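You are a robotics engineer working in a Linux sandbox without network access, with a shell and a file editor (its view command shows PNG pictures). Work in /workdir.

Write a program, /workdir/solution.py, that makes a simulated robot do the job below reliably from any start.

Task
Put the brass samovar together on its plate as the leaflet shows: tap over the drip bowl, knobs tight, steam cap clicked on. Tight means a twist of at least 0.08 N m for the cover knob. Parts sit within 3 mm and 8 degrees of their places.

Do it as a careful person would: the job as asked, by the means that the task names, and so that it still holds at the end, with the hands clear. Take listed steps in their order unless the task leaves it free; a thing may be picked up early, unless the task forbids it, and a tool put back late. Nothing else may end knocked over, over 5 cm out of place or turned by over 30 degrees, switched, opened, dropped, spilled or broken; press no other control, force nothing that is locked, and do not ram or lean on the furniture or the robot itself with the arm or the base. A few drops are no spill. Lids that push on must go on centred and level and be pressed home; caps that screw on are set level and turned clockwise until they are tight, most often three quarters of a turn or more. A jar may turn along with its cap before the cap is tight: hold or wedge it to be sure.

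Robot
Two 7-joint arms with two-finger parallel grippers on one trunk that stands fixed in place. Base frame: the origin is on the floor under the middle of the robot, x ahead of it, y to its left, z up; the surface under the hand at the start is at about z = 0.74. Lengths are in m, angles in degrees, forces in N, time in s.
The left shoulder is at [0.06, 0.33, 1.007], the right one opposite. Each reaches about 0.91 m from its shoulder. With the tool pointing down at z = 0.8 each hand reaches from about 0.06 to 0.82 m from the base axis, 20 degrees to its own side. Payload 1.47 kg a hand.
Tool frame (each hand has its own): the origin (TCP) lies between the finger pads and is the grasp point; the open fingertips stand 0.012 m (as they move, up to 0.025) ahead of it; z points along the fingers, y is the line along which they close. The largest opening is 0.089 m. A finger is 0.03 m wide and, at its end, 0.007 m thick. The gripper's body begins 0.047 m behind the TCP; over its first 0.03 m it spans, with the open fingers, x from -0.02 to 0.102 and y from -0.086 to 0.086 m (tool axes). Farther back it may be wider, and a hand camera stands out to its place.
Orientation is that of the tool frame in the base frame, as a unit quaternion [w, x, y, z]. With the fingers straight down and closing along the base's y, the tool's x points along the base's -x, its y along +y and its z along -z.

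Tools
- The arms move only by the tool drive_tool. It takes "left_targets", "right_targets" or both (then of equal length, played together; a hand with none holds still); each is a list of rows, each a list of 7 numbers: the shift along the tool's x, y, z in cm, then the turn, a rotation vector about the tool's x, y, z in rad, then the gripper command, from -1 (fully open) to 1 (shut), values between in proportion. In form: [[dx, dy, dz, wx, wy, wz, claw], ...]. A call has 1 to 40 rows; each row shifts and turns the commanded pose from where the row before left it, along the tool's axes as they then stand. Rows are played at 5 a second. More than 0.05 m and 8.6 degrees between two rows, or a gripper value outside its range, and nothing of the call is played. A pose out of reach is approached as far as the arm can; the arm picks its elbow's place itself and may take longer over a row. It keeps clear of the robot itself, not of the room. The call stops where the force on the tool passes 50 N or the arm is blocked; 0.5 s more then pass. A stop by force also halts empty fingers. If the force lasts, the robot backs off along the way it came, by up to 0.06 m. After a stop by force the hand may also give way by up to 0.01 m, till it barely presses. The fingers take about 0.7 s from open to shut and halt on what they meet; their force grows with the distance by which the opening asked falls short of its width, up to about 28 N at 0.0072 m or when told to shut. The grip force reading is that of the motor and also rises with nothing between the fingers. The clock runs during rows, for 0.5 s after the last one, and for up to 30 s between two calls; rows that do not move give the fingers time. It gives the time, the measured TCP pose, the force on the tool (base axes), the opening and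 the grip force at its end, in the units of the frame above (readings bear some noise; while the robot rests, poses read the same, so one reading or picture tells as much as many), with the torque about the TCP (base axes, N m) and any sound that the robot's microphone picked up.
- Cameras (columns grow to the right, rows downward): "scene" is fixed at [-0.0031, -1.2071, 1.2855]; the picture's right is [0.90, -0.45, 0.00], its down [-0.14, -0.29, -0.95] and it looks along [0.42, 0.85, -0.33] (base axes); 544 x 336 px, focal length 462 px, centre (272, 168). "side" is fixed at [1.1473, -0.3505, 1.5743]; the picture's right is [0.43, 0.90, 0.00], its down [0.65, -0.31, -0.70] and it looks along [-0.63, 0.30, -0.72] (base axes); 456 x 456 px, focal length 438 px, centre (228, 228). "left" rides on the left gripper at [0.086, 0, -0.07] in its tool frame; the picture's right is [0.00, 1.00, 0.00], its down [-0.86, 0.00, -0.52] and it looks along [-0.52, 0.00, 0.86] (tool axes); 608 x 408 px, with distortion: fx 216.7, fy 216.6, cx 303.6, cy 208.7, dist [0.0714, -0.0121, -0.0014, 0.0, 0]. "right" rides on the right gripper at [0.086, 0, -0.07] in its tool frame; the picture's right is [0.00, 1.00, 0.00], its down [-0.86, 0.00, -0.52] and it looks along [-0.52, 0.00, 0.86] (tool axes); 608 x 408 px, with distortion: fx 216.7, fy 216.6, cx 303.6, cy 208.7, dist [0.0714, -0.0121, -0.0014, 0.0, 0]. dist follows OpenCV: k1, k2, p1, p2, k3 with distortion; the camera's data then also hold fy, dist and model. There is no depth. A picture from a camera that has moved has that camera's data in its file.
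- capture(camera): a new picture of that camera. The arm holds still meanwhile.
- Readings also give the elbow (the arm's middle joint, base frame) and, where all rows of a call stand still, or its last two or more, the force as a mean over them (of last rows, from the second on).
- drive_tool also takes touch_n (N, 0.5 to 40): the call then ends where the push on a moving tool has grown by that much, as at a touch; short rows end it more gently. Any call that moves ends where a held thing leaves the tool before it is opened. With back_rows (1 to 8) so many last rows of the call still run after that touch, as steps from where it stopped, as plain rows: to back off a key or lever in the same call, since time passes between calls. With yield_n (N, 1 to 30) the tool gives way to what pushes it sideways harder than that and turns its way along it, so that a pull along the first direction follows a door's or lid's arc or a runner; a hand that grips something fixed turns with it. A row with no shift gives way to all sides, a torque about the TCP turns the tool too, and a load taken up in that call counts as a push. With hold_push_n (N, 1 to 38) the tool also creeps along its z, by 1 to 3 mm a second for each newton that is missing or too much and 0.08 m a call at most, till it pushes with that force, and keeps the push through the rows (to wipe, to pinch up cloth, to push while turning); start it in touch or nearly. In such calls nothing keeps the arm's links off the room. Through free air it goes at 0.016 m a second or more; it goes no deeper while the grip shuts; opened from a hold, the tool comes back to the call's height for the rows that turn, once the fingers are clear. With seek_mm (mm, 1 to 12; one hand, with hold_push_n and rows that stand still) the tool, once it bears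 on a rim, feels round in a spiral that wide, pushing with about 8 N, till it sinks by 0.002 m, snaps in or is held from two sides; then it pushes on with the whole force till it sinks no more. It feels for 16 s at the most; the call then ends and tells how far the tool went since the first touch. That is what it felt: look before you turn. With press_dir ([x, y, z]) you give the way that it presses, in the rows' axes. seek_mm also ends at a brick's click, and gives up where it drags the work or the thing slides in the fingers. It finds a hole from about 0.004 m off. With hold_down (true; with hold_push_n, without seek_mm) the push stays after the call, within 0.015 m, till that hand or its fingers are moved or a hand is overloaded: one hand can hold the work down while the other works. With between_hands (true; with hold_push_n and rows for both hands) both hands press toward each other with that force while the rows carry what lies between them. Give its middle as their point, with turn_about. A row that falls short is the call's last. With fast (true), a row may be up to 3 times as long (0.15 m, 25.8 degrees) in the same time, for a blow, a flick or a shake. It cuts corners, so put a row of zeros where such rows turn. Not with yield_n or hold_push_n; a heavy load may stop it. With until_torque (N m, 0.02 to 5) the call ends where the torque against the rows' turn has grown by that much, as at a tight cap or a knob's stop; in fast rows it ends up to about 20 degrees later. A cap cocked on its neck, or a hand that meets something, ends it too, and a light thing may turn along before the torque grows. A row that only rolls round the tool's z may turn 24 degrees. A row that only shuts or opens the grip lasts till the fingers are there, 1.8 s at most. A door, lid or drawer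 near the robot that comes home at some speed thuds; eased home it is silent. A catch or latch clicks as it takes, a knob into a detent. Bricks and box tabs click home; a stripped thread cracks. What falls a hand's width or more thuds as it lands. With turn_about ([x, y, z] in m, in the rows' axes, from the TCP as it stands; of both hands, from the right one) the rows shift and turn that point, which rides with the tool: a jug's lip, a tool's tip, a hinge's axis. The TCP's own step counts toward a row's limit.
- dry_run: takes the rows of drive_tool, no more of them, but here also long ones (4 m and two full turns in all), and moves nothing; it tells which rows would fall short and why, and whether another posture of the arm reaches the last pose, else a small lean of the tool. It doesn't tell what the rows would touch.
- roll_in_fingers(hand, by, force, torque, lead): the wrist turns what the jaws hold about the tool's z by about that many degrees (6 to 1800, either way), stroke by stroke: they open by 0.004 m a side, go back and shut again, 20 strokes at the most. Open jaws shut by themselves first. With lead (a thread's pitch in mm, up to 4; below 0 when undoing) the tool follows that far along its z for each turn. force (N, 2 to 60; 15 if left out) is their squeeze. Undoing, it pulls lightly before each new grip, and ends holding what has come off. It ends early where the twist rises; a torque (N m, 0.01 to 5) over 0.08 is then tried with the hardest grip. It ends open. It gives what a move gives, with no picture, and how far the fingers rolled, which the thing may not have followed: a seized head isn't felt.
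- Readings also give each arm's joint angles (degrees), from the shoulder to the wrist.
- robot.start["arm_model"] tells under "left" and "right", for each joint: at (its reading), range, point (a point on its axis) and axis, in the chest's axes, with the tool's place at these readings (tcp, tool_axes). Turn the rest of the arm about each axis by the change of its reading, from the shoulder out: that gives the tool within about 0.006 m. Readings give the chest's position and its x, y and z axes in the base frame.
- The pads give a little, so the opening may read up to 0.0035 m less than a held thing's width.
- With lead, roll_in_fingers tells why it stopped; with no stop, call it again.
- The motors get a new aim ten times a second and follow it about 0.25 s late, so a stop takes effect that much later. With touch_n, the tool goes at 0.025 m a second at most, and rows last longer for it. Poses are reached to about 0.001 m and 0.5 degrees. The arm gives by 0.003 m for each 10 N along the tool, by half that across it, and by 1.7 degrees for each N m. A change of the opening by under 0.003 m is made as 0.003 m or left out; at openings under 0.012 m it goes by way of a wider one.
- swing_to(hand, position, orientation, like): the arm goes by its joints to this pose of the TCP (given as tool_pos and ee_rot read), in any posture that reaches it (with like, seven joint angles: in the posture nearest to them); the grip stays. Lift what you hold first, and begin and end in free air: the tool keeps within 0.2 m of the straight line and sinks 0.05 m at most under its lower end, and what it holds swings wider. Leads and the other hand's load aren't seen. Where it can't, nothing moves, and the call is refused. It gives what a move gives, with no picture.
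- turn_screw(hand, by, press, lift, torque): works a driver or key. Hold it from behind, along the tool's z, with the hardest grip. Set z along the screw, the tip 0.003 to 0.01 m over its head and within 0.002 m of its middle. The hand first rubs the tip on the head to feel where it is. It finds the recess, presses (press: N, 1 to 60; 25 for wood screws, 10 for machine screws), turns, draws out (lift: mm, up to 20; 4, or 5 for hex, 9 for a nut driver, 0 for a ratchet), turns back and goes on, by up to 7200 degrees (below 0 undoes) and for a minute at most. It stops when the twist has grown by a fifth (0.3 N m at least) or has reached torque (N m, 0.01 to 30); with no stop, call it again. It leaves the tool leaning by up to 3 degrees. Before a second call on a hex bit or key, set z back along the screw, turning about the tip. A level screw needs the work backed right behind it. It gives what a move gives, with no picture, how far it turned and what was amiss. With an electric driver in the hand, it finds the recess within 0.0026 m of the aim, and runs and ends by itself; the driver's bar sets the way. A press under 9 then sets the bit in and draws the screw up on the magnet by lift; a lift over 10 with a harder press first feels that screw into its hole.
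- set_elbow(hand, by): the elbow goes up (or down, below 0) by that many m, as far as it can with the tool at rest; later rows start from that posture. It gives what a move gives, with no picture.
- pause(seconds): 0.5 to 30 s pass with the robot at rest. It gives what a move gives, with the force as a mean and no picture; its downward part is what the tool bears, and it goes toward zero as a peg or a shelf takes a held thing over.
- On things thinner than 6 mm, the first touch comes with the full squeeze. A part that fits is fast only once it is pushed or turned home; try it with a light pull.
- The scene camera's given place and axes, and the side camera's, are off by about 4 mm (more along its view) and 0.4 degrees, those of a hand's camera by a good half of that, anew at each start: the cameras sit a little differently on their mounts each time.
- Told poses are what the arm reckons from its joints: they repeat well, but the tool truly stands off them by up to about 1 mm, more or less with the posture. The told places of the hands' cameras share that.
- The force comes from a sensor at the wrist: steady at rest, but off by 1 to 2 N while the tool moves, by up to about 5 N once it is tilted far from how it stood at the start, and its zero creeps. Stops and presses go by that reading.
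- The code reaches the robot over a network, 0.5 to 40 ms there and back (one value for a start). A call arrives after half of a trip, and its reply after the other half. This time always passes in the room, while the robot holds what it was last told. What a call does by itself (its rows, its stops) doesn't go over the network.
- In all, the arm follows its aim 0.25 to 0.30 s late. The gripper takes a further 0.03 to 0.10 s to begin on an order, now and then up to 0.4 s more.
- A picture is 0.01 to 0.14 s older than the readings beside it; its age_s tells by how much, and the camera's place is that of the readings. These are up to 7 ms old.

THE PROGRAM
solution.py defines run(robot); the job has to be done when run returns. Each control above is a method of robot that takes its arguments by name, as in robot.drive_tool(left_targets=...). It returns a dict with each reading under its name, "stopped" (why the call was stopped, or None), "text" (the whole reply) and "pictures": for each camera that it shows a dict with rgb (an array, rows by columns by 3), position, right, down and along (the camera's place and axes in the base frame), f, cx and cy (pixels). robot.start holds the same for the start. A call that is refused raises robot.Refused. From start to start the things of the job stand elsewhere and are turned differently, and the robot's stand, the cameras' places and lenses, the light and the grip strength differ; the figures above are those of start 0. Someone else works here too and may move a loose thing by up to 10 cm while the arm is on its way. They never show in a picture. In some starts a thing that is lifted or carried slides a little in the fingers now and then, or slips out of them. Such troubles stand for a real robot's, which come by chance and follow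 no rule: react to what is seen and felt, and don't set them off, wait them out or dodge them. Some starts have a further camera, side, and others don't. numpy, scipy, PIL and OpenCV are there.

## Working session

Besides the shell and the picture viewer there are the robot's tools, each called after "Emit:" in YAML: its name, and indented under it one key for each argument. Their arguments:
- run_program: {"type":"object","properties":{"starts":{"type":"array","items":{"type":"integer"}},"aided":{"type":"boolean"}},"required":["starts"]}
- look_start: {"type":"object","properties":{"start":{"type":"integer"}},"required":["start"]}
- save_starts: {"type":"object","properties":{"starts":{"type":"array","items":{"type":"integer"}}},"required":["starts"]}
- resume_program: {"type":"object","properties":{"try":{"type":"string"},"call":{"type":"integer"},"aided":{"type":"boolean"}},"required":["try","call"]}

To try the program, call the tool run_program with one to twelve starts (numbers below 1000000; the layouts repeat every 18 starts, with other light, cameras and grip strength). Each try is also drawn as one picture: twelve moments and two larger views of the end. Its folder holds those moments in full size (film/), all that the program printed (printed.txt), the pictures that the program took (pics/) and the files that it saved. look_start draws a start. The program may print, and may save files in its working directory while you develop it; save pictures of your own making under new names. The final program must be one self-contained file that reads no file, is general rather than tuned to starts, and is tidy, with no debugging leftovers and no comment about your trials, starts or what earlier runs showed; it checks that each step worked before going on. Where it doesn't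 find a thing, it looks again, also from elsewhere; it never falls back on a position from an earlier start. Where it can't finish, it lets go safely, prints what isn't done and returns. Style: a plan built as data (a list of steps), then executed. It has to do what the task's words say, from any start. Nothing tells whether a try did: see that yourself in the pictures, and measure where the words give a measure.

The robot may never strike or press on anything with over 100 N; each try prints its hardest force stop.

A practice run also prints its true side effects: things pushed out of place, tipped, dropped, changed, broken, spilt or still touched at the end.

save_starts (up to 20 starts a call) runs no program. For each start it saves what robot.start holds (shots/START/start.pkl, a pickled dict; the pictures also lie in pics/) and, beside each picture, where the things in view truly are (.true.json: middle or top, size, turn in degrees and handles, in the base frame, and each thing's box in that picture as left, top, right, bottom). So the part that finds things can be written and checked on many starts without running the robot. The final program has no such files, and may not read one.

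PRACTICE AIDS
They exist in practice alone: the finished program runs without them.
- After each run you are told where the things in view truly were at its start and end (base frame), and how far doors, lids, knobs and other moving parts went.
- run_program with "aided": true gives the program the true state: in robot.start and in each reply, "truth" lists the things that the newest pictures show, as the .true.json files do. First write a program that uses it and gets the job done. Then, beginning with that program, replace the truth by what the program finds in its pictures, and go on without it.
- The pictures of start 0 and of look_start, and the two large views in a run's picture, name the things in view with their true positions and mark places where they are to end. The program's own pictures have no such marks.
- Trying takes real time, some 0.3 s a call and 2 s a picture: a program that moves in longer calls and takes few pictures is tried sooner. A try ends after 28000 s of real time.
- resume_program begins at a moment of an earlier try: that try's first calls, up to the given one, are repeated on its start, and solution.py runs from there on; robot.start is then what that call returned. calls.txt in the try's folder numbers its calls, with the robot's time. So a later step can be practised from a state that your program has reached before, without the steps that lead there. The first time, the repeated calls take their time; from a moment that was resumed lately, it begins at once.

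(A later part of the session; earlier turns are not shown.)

View /workdir/v/o1.png

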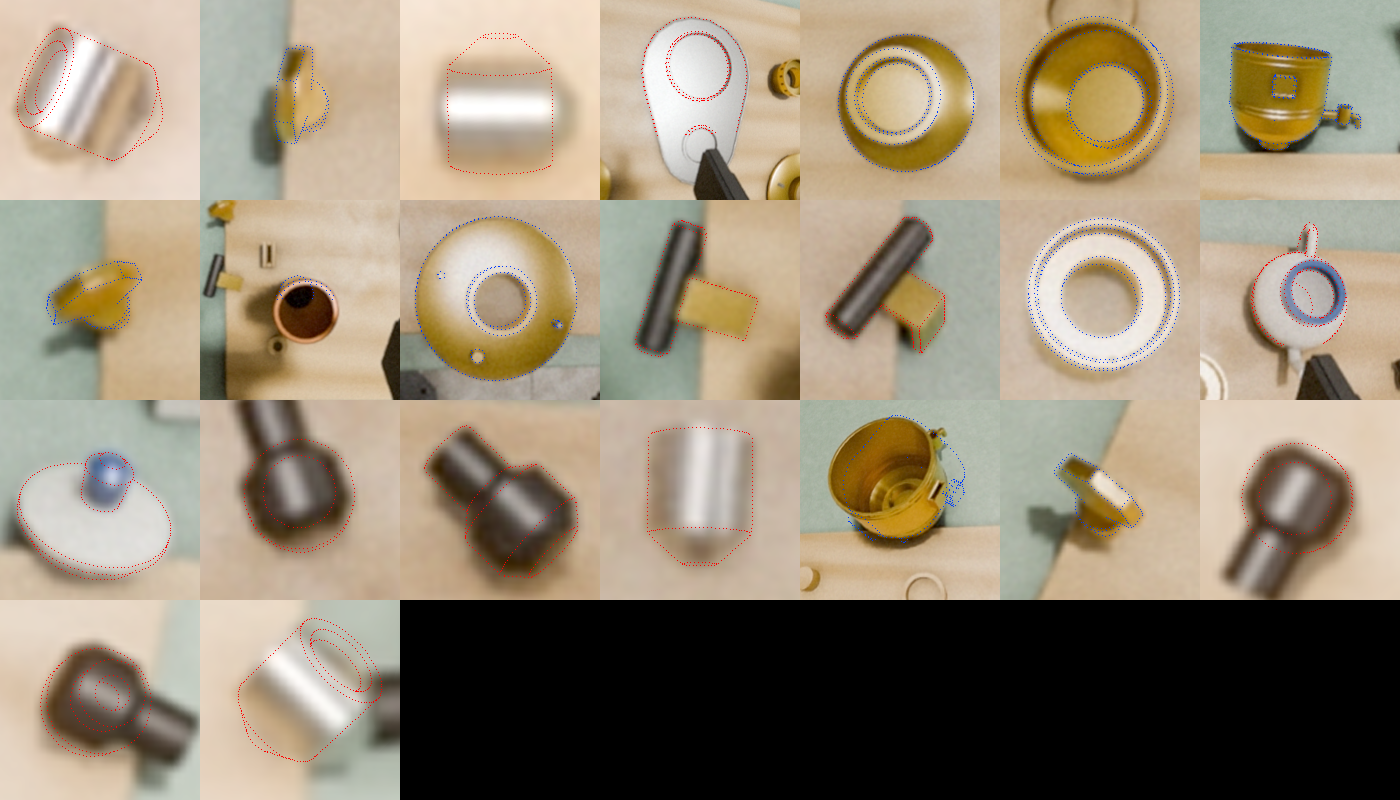

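```bash
cd /workdir; ls; ls src dev; wc -l src/*.py; cat src/a_geometry.py
```

```text
dev
pics
runs
shots
show_true.py
solution.py
src
start0
v
dev:
ba.py
base0.py
build.sh
cache_004_start0.pkl
cache_004_start14.pkl
cache_005_start0.pkl
crops.py
d1.py
data.py
e1.py
e2.py
e3.py
e4.py
e5.py
fing0.py
fing1.py
inst.pkl
k2.py
kin1.py
lib.py
ov.py
params.json
pm.py
poses.pkl
t1.py
t2.py
t3.py
t4.py
t5.py
t6.py
vis.py

src:
a_geometry.py
b_parts.py
c_hand.py
d_views.py
e_finding.py
f_room.py
g_arm.py
  281 src/a_geometry.py
  145 src/b_parts.py
  127 src/c_hand.py
  153 src/d_views.py
   98 src/e_finding.py
   49 src/f_room.py
  236 src/g_arm.py
 1089 total
from dataclasses import dataclass, field
from functools import cache, cached_property
from itertools import product

import cv2
import numpy as np
from scipy import ndimage
from scipy.linalg import block_diag
from scipy.sparse.csgraph import dijkstra
from scipy.spatial import cKDTree
from scipy.spatial.distance import cdist
from scipy.spatial.transform import Rotation

# ---------------------------------------------------------------- poses (4 x 4, metres)

MM = 0.001
X, Y, Z = np.eye(3)


def unit(v):
    v = np.asarray(v, float)
    return v / np.maximum(np.linalg.norm(v, axis=-1, keepdims=True), 1e-12)


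def pose(rotation=None, place=(0, 0, 0)):
    T = np.eye(4)
    if rotation is not None:
        T[:3, :3] = rotation
    T[:3, 3] = place
    return T


def shift(*v):
    return pose(None, v if len(v) == 3 else v[0])


def spin(vector, about=(0, 0, 0)):
    R = cv2.Rodrigues(np.asarray(vector, float))[0]
    return pose(R, np.asarray(about) - R @ about)


def turn(axis, degrees, about=(0, 0, 0)):
    return spin(unit(axis) * np.radians(degrees), about)


def inverse(T):
    return np.linalg.inv(T)


def apply(T, points):
    return np.asarray(points) @ T[:3, :3].T + T[:3, 3]


def apply_each(poses, points):
    return points @ poses[:, :3, :3].transpose(0, 2, 1) + poses[:, None, :3, 3]


def frame(y, z, place):
    """The pose with this z axis and, as nearly as can be, this y axis."""
    x = unit(np.cross(y, z))
    return pose(np.array([x, np.cross(unit(z), x), unit(z)]).T, place)


def rotation_vector(T):
    return Rotation.from_matrix(T[..., :3, :3]).as_rotvec()


def angle_between(A, B):
    cosine = (np.sum(A[..., :3, :3] * B[..., :3, :3], axis=(-1, -2)) - 1) / 2
    return np.degrees(np.arccos(np.clip(cosine, -1, 1)))


def distance(A, B):
    return np.linalg.norm(A[..., :3, 3] - B[..., :3, 3], axis=-1)


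def tilt_of(T):
    return np.degrees(np.arccos(np.clip(T[2, 2], -1, 1)))


def heading(v):
    return np.degrees(np.arctan2(v[1], v[0]))


def wrap(degrees, period=360):
    return (degrees + period / 2) % period - period / 2


def align(a, b, about=(0, 0, 0)):
    """The shortest turn that takes direction a to direction b."""
    a, b = unit(a), unit(b)
    axis = np.cross(a, b)
    if np.linalg.norm(axis) < 1e-9:
        axis = np.cross(a, X if abs(a[0]) < 0.9 else Y)
    return spin(unit(axis) * np.arccos(np.clip(a @ b, -1, 1)), about)


def between(A, B, count):
    """count poses on the straight way from A to B, B included."""
    part = np.arange(1, count + 1)[:, None] / count
    out = np.tile(np.eye(4), (count, 1, 1))
    out[:, :3, :3] = A[:3, :3] @ Rotation.from_rotvec(part * rotation_vector(inverse(A) @ B)).as_matrix()
    out[:, :3, 3] = A[:3, 3] + part * (B[:3, 3] - A[:3, 3])
    return out


# ---------------------------------------------------------------- solids (given in millimetres)

class Solid:
    """An outline that is turned about z (no span) or drawn out along z (span), placed in a part."""

    def __init__(self, colour, outline, span=None, frame=None):
        self.colour = colour
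        self.outline = np.array(outline, float) * MM
        self.span = None if span is None else np.array(span, float) * MM
        self.frame = np.eye(4) if frame is None else frame
        self.sides = np.roll(self.outline, -1, 0) - self.outline
        self.lengths = np.linalg.norm(self.sides, axis=1)
        area = np.sum(self.outline[:, 0] * self.sides[:, 1] - self.outline[:, 1] * self.sides[:, 0])
        self.normals = np.sign(area) * unit(self.sides[:, ::-1] * [1, -1])
        self.sharp = np.sum(self.normals * np.roll(self.normals, 1, 0), 1) < np.cos(np.radians(33))

    def points(self, side, along, third):
        """Points at a share along a side; third is the angle round z or the share of the span."""
        a, b = (self.outline[side] + self.sides[side] * along[:, None]).T
        if self.span is None:
            return apply(self.frame, np.stack([a * np.cos(third), a * np.sin(third), b], 1))
        return apply(self.frame, np.stack([a, b, self.span[0] + third * np.diff(self.span)], 1))

    @staticmethod
    def divide(lengths, spacing):
        """For stretches of these lengths: which stretch each sample lies on, and where on it."""
        counts = np.floor(lengths / spacing + 0.6).astype(int)
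        which = np.repeat(np.arange(len(counts)), counts)
        return which, (np.arange(len(which)) - (np.cumsum(counts) - counts)[which] + 0.5) / counts[which]

    def edge_samples(self, eye, spacing):
        """Creases and outlines as seen from eye: rows of side, along, third and the way they run."""
        eye = apply(inverse(self.frame), eye)
        a, b = self.outline.T
        found = []
        if self.span is None:
            radial, axial = self.normals.T
            with np.errstate(all='ignore'):
                cosine = (radial * a + axial * (b - eye[2])) / (radial * np.hypot(eye[0], eye[1]))
            side, share = self.divide(2 * np.pi * a, spacing)
            toward = eye[0] * np.cos(share * 2 * np.pi) + eye[1] * np.sin(share * 2 * np.pi) - a[side]
            facing = [radial[s] * toward + axial[s] * (eye[2] - b[side]) > 0 for s in (side, side - 1)]
            keep = self.sharp[side] | (facing[0] != facing[1])
            found.append((side[keep], 0 * share[keep], share[keep] * 2 * np.pi, 1))
            side, share = self.divide(self.lengths * (abs(cosine) < 1) * (a + np.roll(a, -1) > 0), spacing)
            for sign in (-1, 1):
                found.append((side, share, np.arctan2(eye[1], eye[0]) + sign * np.arccos(cosine[side]), 0))
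        else:
            side, share = self.divide(self.lengths, spacing)
            found += [(side, share, 0 * share + end, 0) for end in (0, 1)]
            side, share = self.divide(abs(np.diff(self.span)) * self.sharp, spacing)
            found.append((side, 0 * share, share, 1))
        return [np.concatenate([np.broadcast_to(f[k], f[0].shape) for f in found]) for k in range(4)]

    def edges(self, eye, spacing):
        side, along, third, way = self.edge_samples(eye, spacing)
        points = self.points(side, along, third)
        return points, unit(self.points(side, along + 1e-3 * (1 - way), third + 1e-3 * way) - points)

    def surface(self, spacing):
        side, along = self.divide(np.maximum(self.lengths, spacing), spacing)
        side, along = np.r_[side, np.arange(len(self.sides))], np.r_[along, 0 * self.lengths]
        if self.span is None:
            radius = self.outline[side, 0] + self.sides[side, 0] * along
            which, share = self.divide(np.maximum(2 * np.pi * radius, spacing * (radius > 0)), spacing)
            return self.points(side[which], along[which], share * 2 * np.pi)
        shares = np.linspace(0, 1, int(abs(np.diff(self.span)[0]) / spacing) + 2)
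        return np.concatenate([self.points(side, along, 0 * along + share) for share in shares])

    def outline_distance(self, a, b):
        nearest, inside = np.full(a.shape, np.inf), np.zeros(a.shape, bool)
        for (a0, b0), (da, db) in zip(self.outline, self.sides):
            if db:
                inside ^= ((b0 > b) != (b0 + db > b)) & (a < a0 + (b - b0) * da / db)
            if self.span is not None or a0 or da:
                t = np.clip(((a - a0) * da + (b - b0) * db) / (da * da + db * db + 1e-18), 0, 1)
                nearest = np.minimum(nearest, np.hypot(a - a0 - t * da, b - b0 - t * db))
        return np.where(inside, -nearest, nearest)

    def distance(self, points):
        p = apply(inverse(self.frame), points)
        if self.span is None:
            return self.outline_distance(np.hypot(p[..., 0], p[..., 1]), p[..., 2])
        flat = self.outline_distance(p[..., 0], p[..., 1])
        ends = abs(p[..., 2] - self.span.mean()) - abs(np.diff(self.span)[0]) / 2
        return np.minimum(np.maximum(flat, ends), 0) + np.hypot(np.maximum(flat, 0), np.maximum(ends, 0))


def placed(x=0, y=0, z=0, axis=Z):
    return shift(x * MM, y * MM, z * MM) @ align(Z, axis)


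def box(colour, xs, ys, zs, frame=None):
    return Solid(colour, [(xs[0], ys[0]), (xs[1], ys[0]), (xs[1], ys[1]), (xs[0], ys[1])], zs, frame)


def rod(colour, radius, start, end, bore=0):
    way = np.subtract(end, start)
    length = np.linalg.norm(way)
    return Solid(colour, [(bore, 0), (radius, 0), (radius, length), (bore, length)], None, placed(*start, way))


class Shape:
    """A union of solids with a tabulated signed distance."""

    MARGIN = 0.008

    def __init__(self, *solids):
        self.solids = solids
        corners = np.concatenate([s.surface(0.004) for s in solids])
        self.low, self.high = corners.min(0), corners.max(0)
        self.middle = (self.low + self.high) / 2
        self.radius = np.linalg.norm(corners - self.middle, axis=1).max()
        self.cell = max(0.0005, np.prod(self.high - self.low + 2 * self.MARGIN) ** (1 / 3) / 105)
        self.origin = self.low - self.MARGIN

    @cached_property
    def table(self):
        axes = [np.arange(a, b + self.MARGIN + self.cell, self.cell) for a, b in zip(self.origin, self.high)]
        table = np.full([len(a) for a in axes], np.inf, np.float32)
        for solid in self.solids:
            corners = solid.surface(0.004)
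            reach = 3 * self.MARGIN
            first = np.maximum((corners.min(0) - reach - self.origin) // self.cell, 0).astype(int)
            last = ((corners.max(0) + reach - self.origin) // self.cell + 2).astype(int)
            for i in range(first[0], min(last[0], len(table)), 16):
                cut = (slice(i, min(i + 16, last[0])), slice(first[1], last[1]), slice(first[2], last[2]))
                grid = np.stack(np.meshgrid(*[a[c] for a, c in zip(axes, cut)], indexing='ij'), -1)
                table[cut] = np.minimum(table[cut], solid.distance(grid))
        far = (ndimage.distance_transform_edt(table > self.cell) * self.cell).astype(np.float32)
        return np.where(table < 3 * self.MARGIN, table, far)

    def distance(self, points, smooth=True):
        """Signed distance of points (part frame) from the surface."""
        index = (np.asarray(points) - self.origin) / self.cell
        inside = np.clip(index, 0, np.array(self.table.shape) - 1)
        outside = np.sqrt(np.sum((index - inside) ** 2, -1)) * self.cell
        if smooth:
            value = ndimage.map_coordinates(self.table, np.moveaxis(inside, -1, 0), order=1)
        else:
            value = self.table[tuple(np.moveaxis((inside + 0.5).astype(int), -1, 0))]
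        return np.where(outside > 0, np.hypot(value, outside), value)

    def skin(self, spacing):
        """Points spread over the surface, and the solid that each belongs to."""
        sets = [s.surface(spacing) for s in self.solids]
        points = np.concatenate(sets)
        owner = np.repeat(np.arange(len(sets)), [len(s) for s in sets])
        keep = self.distance(points) > -0.0006
        return points[keep], owner[keep]

    def hides(self, points, eye):
        """Which of the points (part frame) the shape hides from eye."""
        rays = unit(eye - points)
        offset = points - self.middle
        along = -np.sum(offset * rays, 1)
        half = np.sqrt(np.maximum(along ** 2 - np.sum(offset ** 2, 1) + self.radius ** 2, 0))
        run = np.maximum(along - half, 1.5 * self.cell)
        end = np.minimum(along + half, np.linalg.norm(eye - points, axis=1))
        hidden = np.zeros(len(points), bool)
        live = np.flatnonzero(run < end)
        stride = np.arange(6) * 1.5 * self.cell
        while len(live):
            ahead = self.distance(points[live, None] + rays[live, None] * (run[live, None] + stride)[..., None])
            hidden[live] = ahead.min(1) < -0.25 * self.cell
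            run[live] += stride[-1] + np.maximum(ahead[:, -1], stride[1])
            live = live[~hidden[live] & (run[live] < end[live])]
        return hidden

    def edges(self, eye, spacing, which=slice(None)):
        """The edges of these solids that are seen from eye (part frame): points and directions."""
        found = [s.edges(eye, spacing) for s in self.solids[which]]
        points, ways = (np.concatenate([f[k] for f in found]) for k in (0, 1))
        keep = ~self.hides(points, eye) & (self.distance(points) > -0.4 * self.cell)
        return points[keep], ways[keep]
```

```bash
cd /workdir; cat src/b_parts.py src/c_hand.py
```

```text
# ---------------------------------------------------------------- the parts (millimetres)
# Each stands on its origin as it does in the finished samovar, whose tap points along -x.

FLAT_IN_YZ = pose(np.array([[0, 0, 1], [1, 0, 0], [0, 1, 0.0]]))
FLAT_IN_XZ = pose(np.array([[1, 0, 0], [0, 0, -1], [0, 1, 0.0]]))


def mirrored(half):
    return half + [(a, -b) for a, b in half[::-1]]


def rods(colour, radius, corners):
    return [rod(colour, radius, a, b) for a, b in zip(corners, corners[1:])]


def side_socket(frame):
    walls = [((-11.5, 11.5), (68.3, 71)), ((-11.5, 11.5), (59, 62.7)),
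             ((-11.5, -9.3), (62.7, 68.3)), ((9.3, 11.5), (62.7, 68.3))]
    return [box('brass', xs, ys, (85.4, 106), frame) for xs, ys in walls]


PLATE = Shape(
    Solid('steel', mirrored([(69.6, 14.5), (59.2, 42), (40.2, 63.5), (17, 76.3), (-10.9, 80.9), (-39.3, 76.4),
                             (-130.1, 50.8), (-144.5, 42.9), (-158.7, 26.9), (-165.4, 9.5)]), (0, 3.6)),
    rod('steel', 49.4, (0, 0, 3.6), (0, 0, 7.7), 46.4), rod('steel', 26.3, (-110, 0, 3.6), (-110, 0, 7.7), 22.5))
FOOT = Shape(Solid('brass', [(0, 0), (45, 0), (45, 7.6), (33, 13), (24, 19.7), (24, 36), (27, 50), (21.9, 50),
                             (20.6, 48.4), (20.6, 37), (0, 37)]))
BOWL = Shape(Solid('brass', [(0, 0), (21.4, 0), (21.4, 5), (19, 8), (36, 20), (36, 34), (32.8, 34), (32.8, 22.3),
                             (19, 7), (0, 7)]))
TANK = Shape(
    Solid('brass', [(0, 0), (20, 0), (20, 12), (27, 12), (44, 23), (54.3, 35.4), (59.8, 54.8), (59.8, 125), (57, 125),
                    (57, 55), (51, 36), (41, 27), (29, 23.7), (22, 23.7), (20.7, 22.4), (20.7, 14), (0, 14)]),
    *side_socket(turn(Z, 0)), *side_socket(turn(Z, 180)),
    rod('brass', 5.8, (-56, 0, 44.7), (-80, 0, 44.7)), rod('brass', 9.4, (-89, 0, 35.7), (-89, 0, 57.7), 6.6),
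    *rods('brass', 3.9, [(-98, 0, 45.2), (-109.4, 0, 42.7), (-112.3, 0, 28.3)]))
HANDLE = Shape(
    Solid('brass', [(-1.7, 0), (1.7, 0), (1.7, 21.6), (16, 21.8), (16, 25.4), (-1.7, 25.4)], (-7.7, 7.7), FLAT_IN_XZ),
    Solid('black', [(0, -25), (4.4, -25), (6.6, -22.9), (6.6, 22.9), (4.4, 25), (0, 25)], None, placed(20.7, 0, 26.6, Y)))
LEVER = Shape(
    Solid('brass', [(0, 0), (4.9, 0), (4.9, 17.8), (8, 17.8), (8, 21.3), (0, 21.3)]),
    Solid('brass', [(3, 20.5), (14.9, 33), (11, 44), (0, 50), (-11, 44), (-14.9, 33), (-3, 20.5)], (-2.7, 2.7), FLAT_IN_YZ))
TUBE = Shape(rod('copper', 20, (0, 0, 0), (0, 0, 140), 18.3))
COVER = Shape(
    Solid('brass', [(20.4, 7.5), (52, 5), (52, 0), (56.3, 0), (56.3, 5), (61, 5), (61, 8), (24.7, 10.5), (24.7, 23),
                    (20.4, 23)]),
    rod('steel', 2.4, (0, 46.5, 9), (0, 46.5, 20.3)), rod('steel', 2.4, (0, -46.5, 9), (0, -46.5, 20.3)),
    rod('brass', 4.9, (-43.3, 0, 9), (-43.3, 0, 17.1)))
CAP = Shape(Solid('steel', [(0, 9), (5.3, 9), (5.3, 1.5), (6.3, 0), (8.5, 0), (8.5, 16), (2.9, 21), (0, 21)]))
KNOB = Shape(Solid('black', [(0, 12), (3.3, 12), (3.3, 0), (6.3, 0), (6.3, 12.2), (10.5, 15.9), (10.5, 25.8),
                             (6.8, 30), (0, 30)]))
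CROWN = Shape(Solid('brass', [(20.5, 0), (24, 0), (24, 11.4), (30, 23.2), (30, 36), (27.7, 36), (26.5, 34.5),
                              (26.5, 26), (16.8, 26), (16.8, 12), (20.5, 12)]))
POT = Shape(
    Solid('white', [(0, 0), (25.5, 0), (25.5, 6), (31.4, 13), (37, 20), (40, 27), (41, 34), (40.6, 40), (38.6, 45.5),
                    (33.4, 52), (25.6, 58.5), (19.9, 58.5), (34, 45), (37, 34), (32, 20), (22, 9), (0, 9)]),
    rod('blue', 25.6, (0, 0, 58.5), (0, 0, 68), 19.9), rod('blue', 41.3, (0, 0, 31), (0, 0, 37), 39),
    *rods('white', 5, [(0, 39, 28.2), (0, 53.7, 36.5), (0, 62.1, 59.1)]),
    *rods('white', 4, [(0, -34, 50), (0, -56, 52), (0, -64, 42), (0, -57, 31), (0, -39, 25)]))
LID = Shape(Solid('white', [(0, 0), (19, 0), (19, 7), (24, 7), (24, 10), (7, 16.1), (0, 16.1)]),
            Solid('blue', [(0, 16.1), (6.1, 16.1), (7.4, 27.8), (3.9, 31), (0, 31)]))
BOARD = Shape(box('wood', (-170, 170), (-440, 440), (-12, 0)),
              box('wood', (-13, 13), (384, 394), (0, 19)), box('wood', (-13, 13), (-394, -384), (0, 19)),
              rod('wood', 16.5, (100, 380, 0), (100, 380, 15)), rod('wood', 11, (-100, 380, 0), (-100, 380, 17)),
              rod('wood', 26, (85, 217, 0), (85, 217, 9), 21))
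LEAFLET = Shape(Solid('white', [(-96, 0), (96, 0), (56, 265)], (-210, 210), FLAT_IN_XZ))
PAD = Shape(box('black', (-15, 15), (0, 7.3), (-12, 0)), box('black', (-15.5, 15.5), (0, 13), (-45, -11)),
            box('black', (-10, 10), (1, 24), (-70, -45)))


@dataclass(eq=False)
class Kind:
    """A sort of thing. turns: how many alike ways it has about its own z (0: any);
    tilts: the leans about its y in which it may lie; body: so many of its first solids are round about z."""
    name: str
    shape: Shape
    turns: int
    tilts: tuple = (0,)
    body: int = 0
    holds: tuple = ()

    def __post_init__(self):
        self.outlines = {}

    @cached_property
    def skin(self):
        return self.shape.skin(max(0.004, self.shape.radius / 7))[0]

    @cached_property
    def rests(self):
        """The orientations in which to look for it."""
        found = []
        for tilt in self.tilts:
            period = 360 if tilt % 180 else 15 if self.body or not self.turns else 360 // self.turns
            found += [turn(Z, yaw) @ turn(Y, tilt) for yaw in range(0, period, 15 if self.shape.radius < 0.1 else 8)]
        return np.array(found)

    def outline(self, number):
        """Sixty-four of its edge points and their directions, as seen from this one of the COMPASS directions."""
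        if number not in self.outlines:
            eye = self.shape.middle + COMPASS[number] * (0.25 + self.shape.radius)
            points, ways = self.shape.edges(eye, self.shape.radius / 14, slice(self.body or None))
            length = np.cumsum(np.linalg.norm(np.cross(ways, COMPASS[number]), axis=1))
            chosen = np.searchsorted(length, (np.arange(64) + 0.5) / 64 * length[-1])
            self.outlines[number] = points[chosen], ways[chosen]
        return self.outlines[number]


def spread_directions(count):
    height = 1 - (2 * np.arange(count) + 1) / count
    angle = np.arange(count) * np.pi * (3 - np.sqrt(5))
    width = np.sqrt(1 - height ** 2)
    return np.stack([width * np.cos(angle), width * np.sin(angle), height], 1)


COMPASS = spread_directions(200)


@dataclass(eq=False)
class Thing:
    name: str
    kind: Kind
    at: np.ndarray = None

    @property
    def middle(self):
        return apply(self.at, self.kind.shape.middle)


KINDS = {kind.name: kind for kind in (
    Kind('board', BOARD, 1),
    Kind('leaflet', LEAFLET, 1),
    Kind('pad', PAD, 1),
    Kind('plate', PLATE, 1),
    Kind('foot', FOOT, 0, (0, 113, 180)),
    Kind('bowl', BOWL, 0, (0, 30, 180)),
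    Kind('tank', TANK, 1, (0, 43, 90), 1),
    Kind('handle', HANDLE, 1, (0, 22, 43, 63, 90, 120, 145, 160, 200, 270, 325)),
    Kind('lever', LEVER, 2, (0, 85)),
    Kind('tube', TUBE, 0, (0, 90)),
    Kind('cover', COVER, 1, (0, 160), 1),
    Kind('cap', CAP, 0, (0, 90, 130)),
    Kind('knob', KNOB, 0, (0, 70, 90, 130, 180)),
    Kind('crown', CROWN, 0, (0, 29, 80, 180)),
    Kind('pot', POT, 1, (0, 45, 100), 3),
    Kind('lid', LID, 0, (0, 25, 130)))}
# ---------------------------------------------------------------- the hand and the arm

OPEN = 0.0889
DOWN = pose(np.diag([-1.0, 1.0, -1.0]))


def fingertip(gap):
    """How far the fingertips stand ahead of the TCP at this opening."""
    return np.sqrt(0.055 ** 2 - (0.035465 - (OPEN - gap) / 2) ** 2) - 0.030


def balls(rows):
    """Rows of x, y, z and radius, from millimetres."""
    return np.array(rows, float) * MM


# One finger: y counts from its pad, z from its tip.
FINGER = balls([(x, y, z, 1.5) for y, z in ((1.5, -1.5), (5.8, -1.5), (5.8, -6.5)) for x in np.linspace(-13.5, 13.5, 7)]
               + [(x, y, z, 1.5) for y, zs in ((1.5, range(-7, -44, -6)), (11.5, range(-12, -44, -7)))
                  for z in zs for x in np.linspace(-13.5, 13.5, 5)])
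HAND_BODY = balls([(x, y, -59, 13) for x in (-15, 15) for y in range(-40, 41, 16)]
                  + [(0, y, z, r) for y in (-22, 22) for z, r in ((-78, 33), (-100, 36), (-125, 36))]
                  + [(0, 0, -150, 45), (0, 0, -175, 54), (-43, 0, -91, 25), (-43, 0, -109, 25), (96, 0, -84, 27),
                     (72, 0, -100, 14), (55, 0, -110, 14)])


@cache
def hand_balls(gap):
    """Balls that stand for the hand at this opening (tool frame); the fingers' come first."""
    neck = np.array([0, gap / 2 + 0.012, fingertip(gap) - 0.053, 0.012])
    corner = np.array([0, 0.042 + 0.405 * gap, -0.04 - 0.35 * gap, 0.012])
    links = np.r_[np.linspace(neck, corner, 4), [(corner + (0, 0.045, -0.088, 0.012)) / 2]]
    finger = FINGER + (0, gap / 2, fingertip(gap), 0)
    return np.r_[finger, finger * (1, -1, 1, 1), links, links * (1, -1, 1, 1), HAND_BODY]


class Chain:
    """The kinematics of one arm in the base frame; joint angles in degrees, in batches."""

    EASY = np.array([0, 10, 0, 80, 0, 55, 0.0])
    SCOPE = np.array([110, 90, 55, 110, 150, 110, 400.0])
    MARGIN = 8

    def __init__(self, model, chest):
        self.zero = np.array(model['at'])
        self.low, self.high = np.array(model['range']).T
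        self.high[3] = min(self.high[3], 157)
        self.points = apply(chest, model['point'])
        self.axes = unit(np.array(model['axis']) @ chest[:3, :3].T)
        self.tool = chest @ pose(Rotation.from_matrix(np.transpose(model['tool_axes'])).as_matrix(), model['tcp'])
        self.skew = np.cross(np.eye(3), self.axes[:, None])
        spread = np.array([110, 70, 45, 68, 165, 100, 0])
        self.seeds = self.EASY + np.random.default_rng(0).uniform(-1, 1, (12000, 7)) * spread
        self.seed_tools = np.concatenate([self.forward(part)[0] for part in np.split(self.seeds, 12)])
        self.seed_tree = cKDTree(self.features(self.seed_tools))

    @staticmethod
    def features(tools):
        return np.c_[tools[:, :3, 3] - 0.2 * tools[:, :3, 2], 0.2 * tools[:, :3, 2]]

    def forward(self, joints):
        """Tool poses, and the points and axes of all joints."""
        angles = np.radians(joints - self.zero)[..., None, None]
        links = np.zeros((len(joints), 7, 4, 4))
        links[..., :3, :3] = np.eye(3) + np.sin(angles) * self.skew + (1 - np.cos(angles)) * (self.skew @ self.skew)
        links[..., :3, 3] = self.points - np.einsum('njab,jb->nja', links[..., :3, :3], self.points)
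        links[..., 3, 3] = 1
        for j in range(1, 7):
            links[:, j] = links[:, j - 1] @ links[:, j]
        points = np.einsum('njab,jb->nja', links[..., :3, :3], self.points) + links[..., :3, 3]
        return links[:, 6] @ self.tool, points, np.einsum('njab,jb->nja', links[..., :3, :3], self.axes)

    def step(self, joints, targets, damping=1e-4, wish=0):
        """The joint motion toward the targets that is nearest to wish; how far off they are; the arm's agility."""
        tools, points, axes = self.forward(joints)
        relative = targets[:, :3, :3] @ tools[:, :3, :3].transpose(0, 2, 1)
        axis = relative[:, (2, 0, 1), (1, 2, 0)] - relative[:, (1, 2, 0), (2, 0, 1)]
        angle = np.radians(angle_between(targets, tools))[:, None]
        error = np.c_[targets[:, :3, 3] - tools[:, :3, 3], 0.2 * unit(axis) * angle]
        slopes = np.concatenate([np.cross(axes, tools[:, None, :3, 3] - points), 0.2 * axes], 2)
        normal = np.linalg.inv(slopes.transpose(0, 2, 1) @ slopes + damping * np.eye(6))
        wish = np.radians(wish + 0 * joints)
        motion = wish + (slopes @ normal @ (error - np.einsum('nj,njk->nk', wish, slopes))[..., None])[..., 0]
        return np.degrees(motion), np.linalg.norm(error, axis=1), np.trace(normal, axis1=1, axis2=2) ** -0.5

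    def crowding(self, joints):
        """How far each joint has gone into the last 30 degrees of its range, with the sign of that end."""
        return np.maximum(joints - self.high + 30, 0) + np.minimum(joints - self.low - 30, 0)

    def strain(self, joints):
        return np.sum(((joints - self.EASY) / self.SCOPE) ** 2 + (self.crowding(joints) / 25) ** 2, -1)

    def follow(self, joints, targets, rounds=4):
        """Move to nearby targets as the robot itself does; tells too where that goes well."""
        for _ in range(rounds):
            motion, miss, agility = self.step(joints, targets)
            joints = joints + motion * np.minimum(1, 15 / np.maximum(abs(motion).max(1, keepdims=True), 1e-9))
        inside = np.all((joints > self.low + self.MARGIN) & (joints < self.high - self.MARGIN), 1)
        return joints, inside & (miss < 0.001) & (agility > 0.025)

    def solve(self, targets, tries=3):
        """Easy postures for the targets: the joints, and the number of the target that each reaches."""
        nearest = self.seed_tree.query(self.features(targets), tries)[1].ravel()
        which = np.repeat(np.arange(len(targets)), tries)
        targets, joints = targets[which], self.seeds[nearest]
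        roll = inverse(self.seed_tools[nearest]) @ targets
        sense = np.sign(self.axes[6] @ self.tool[:3, 2])
        joints[:, 6] += sense * np.degrees(np.arctan2(roll[:, 1, 0] - roll[:, 0, 1], roll[:, 0, 0] + roll[:, 1, 1]))
        for _ in range(10):
            joints = wrap(joints)
            wish = -1200 * (joints - self.EASY) / self.SCOPE ** 2 - 0.5 * self.crowding(joints)
            motion = self.step(joints, targets, 1e-3, wish)[0]
            joints = joints + motion * np.minimum(1, 30 / np.maximum(abs(motion).max(1, keepdims=True), 1e-9))
        joints, good = self.follow(wrap(joints), targets, 3)
        return joints[good], which[good]

    LIMB_RADII = np.array([85] * 5 + [85, 75, 65, 60, 58, 58, 60, 55]) * MM

    def limbs(self, joints):
        """Tool poses and the middles of balls along the upper arm (five), forearm and wrist."""
        tools, points, axes = self.forward(joints)
        shoulder, elbow, wrist = points[:, 1], points[:, 3], points[:, 5]
        bend = wrist + axes[:, 4] * np.sum((elbow - wrist) * axes[:, 4], 1, keepdims=True) * 0.8
        corner = tools[:, :3, 3] - 0.245 * tools[:, :3, 2]
        middles = np.r_[np.linspace(shoulder, elbow, 5), [(elbow + bend) / 2], np.linspace(bend, wrist, 5),
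                        [corner, corner + 0.04 * tools[:, :3, 2]]]
        return tools, middles.transpose(1, 0, 2)
```

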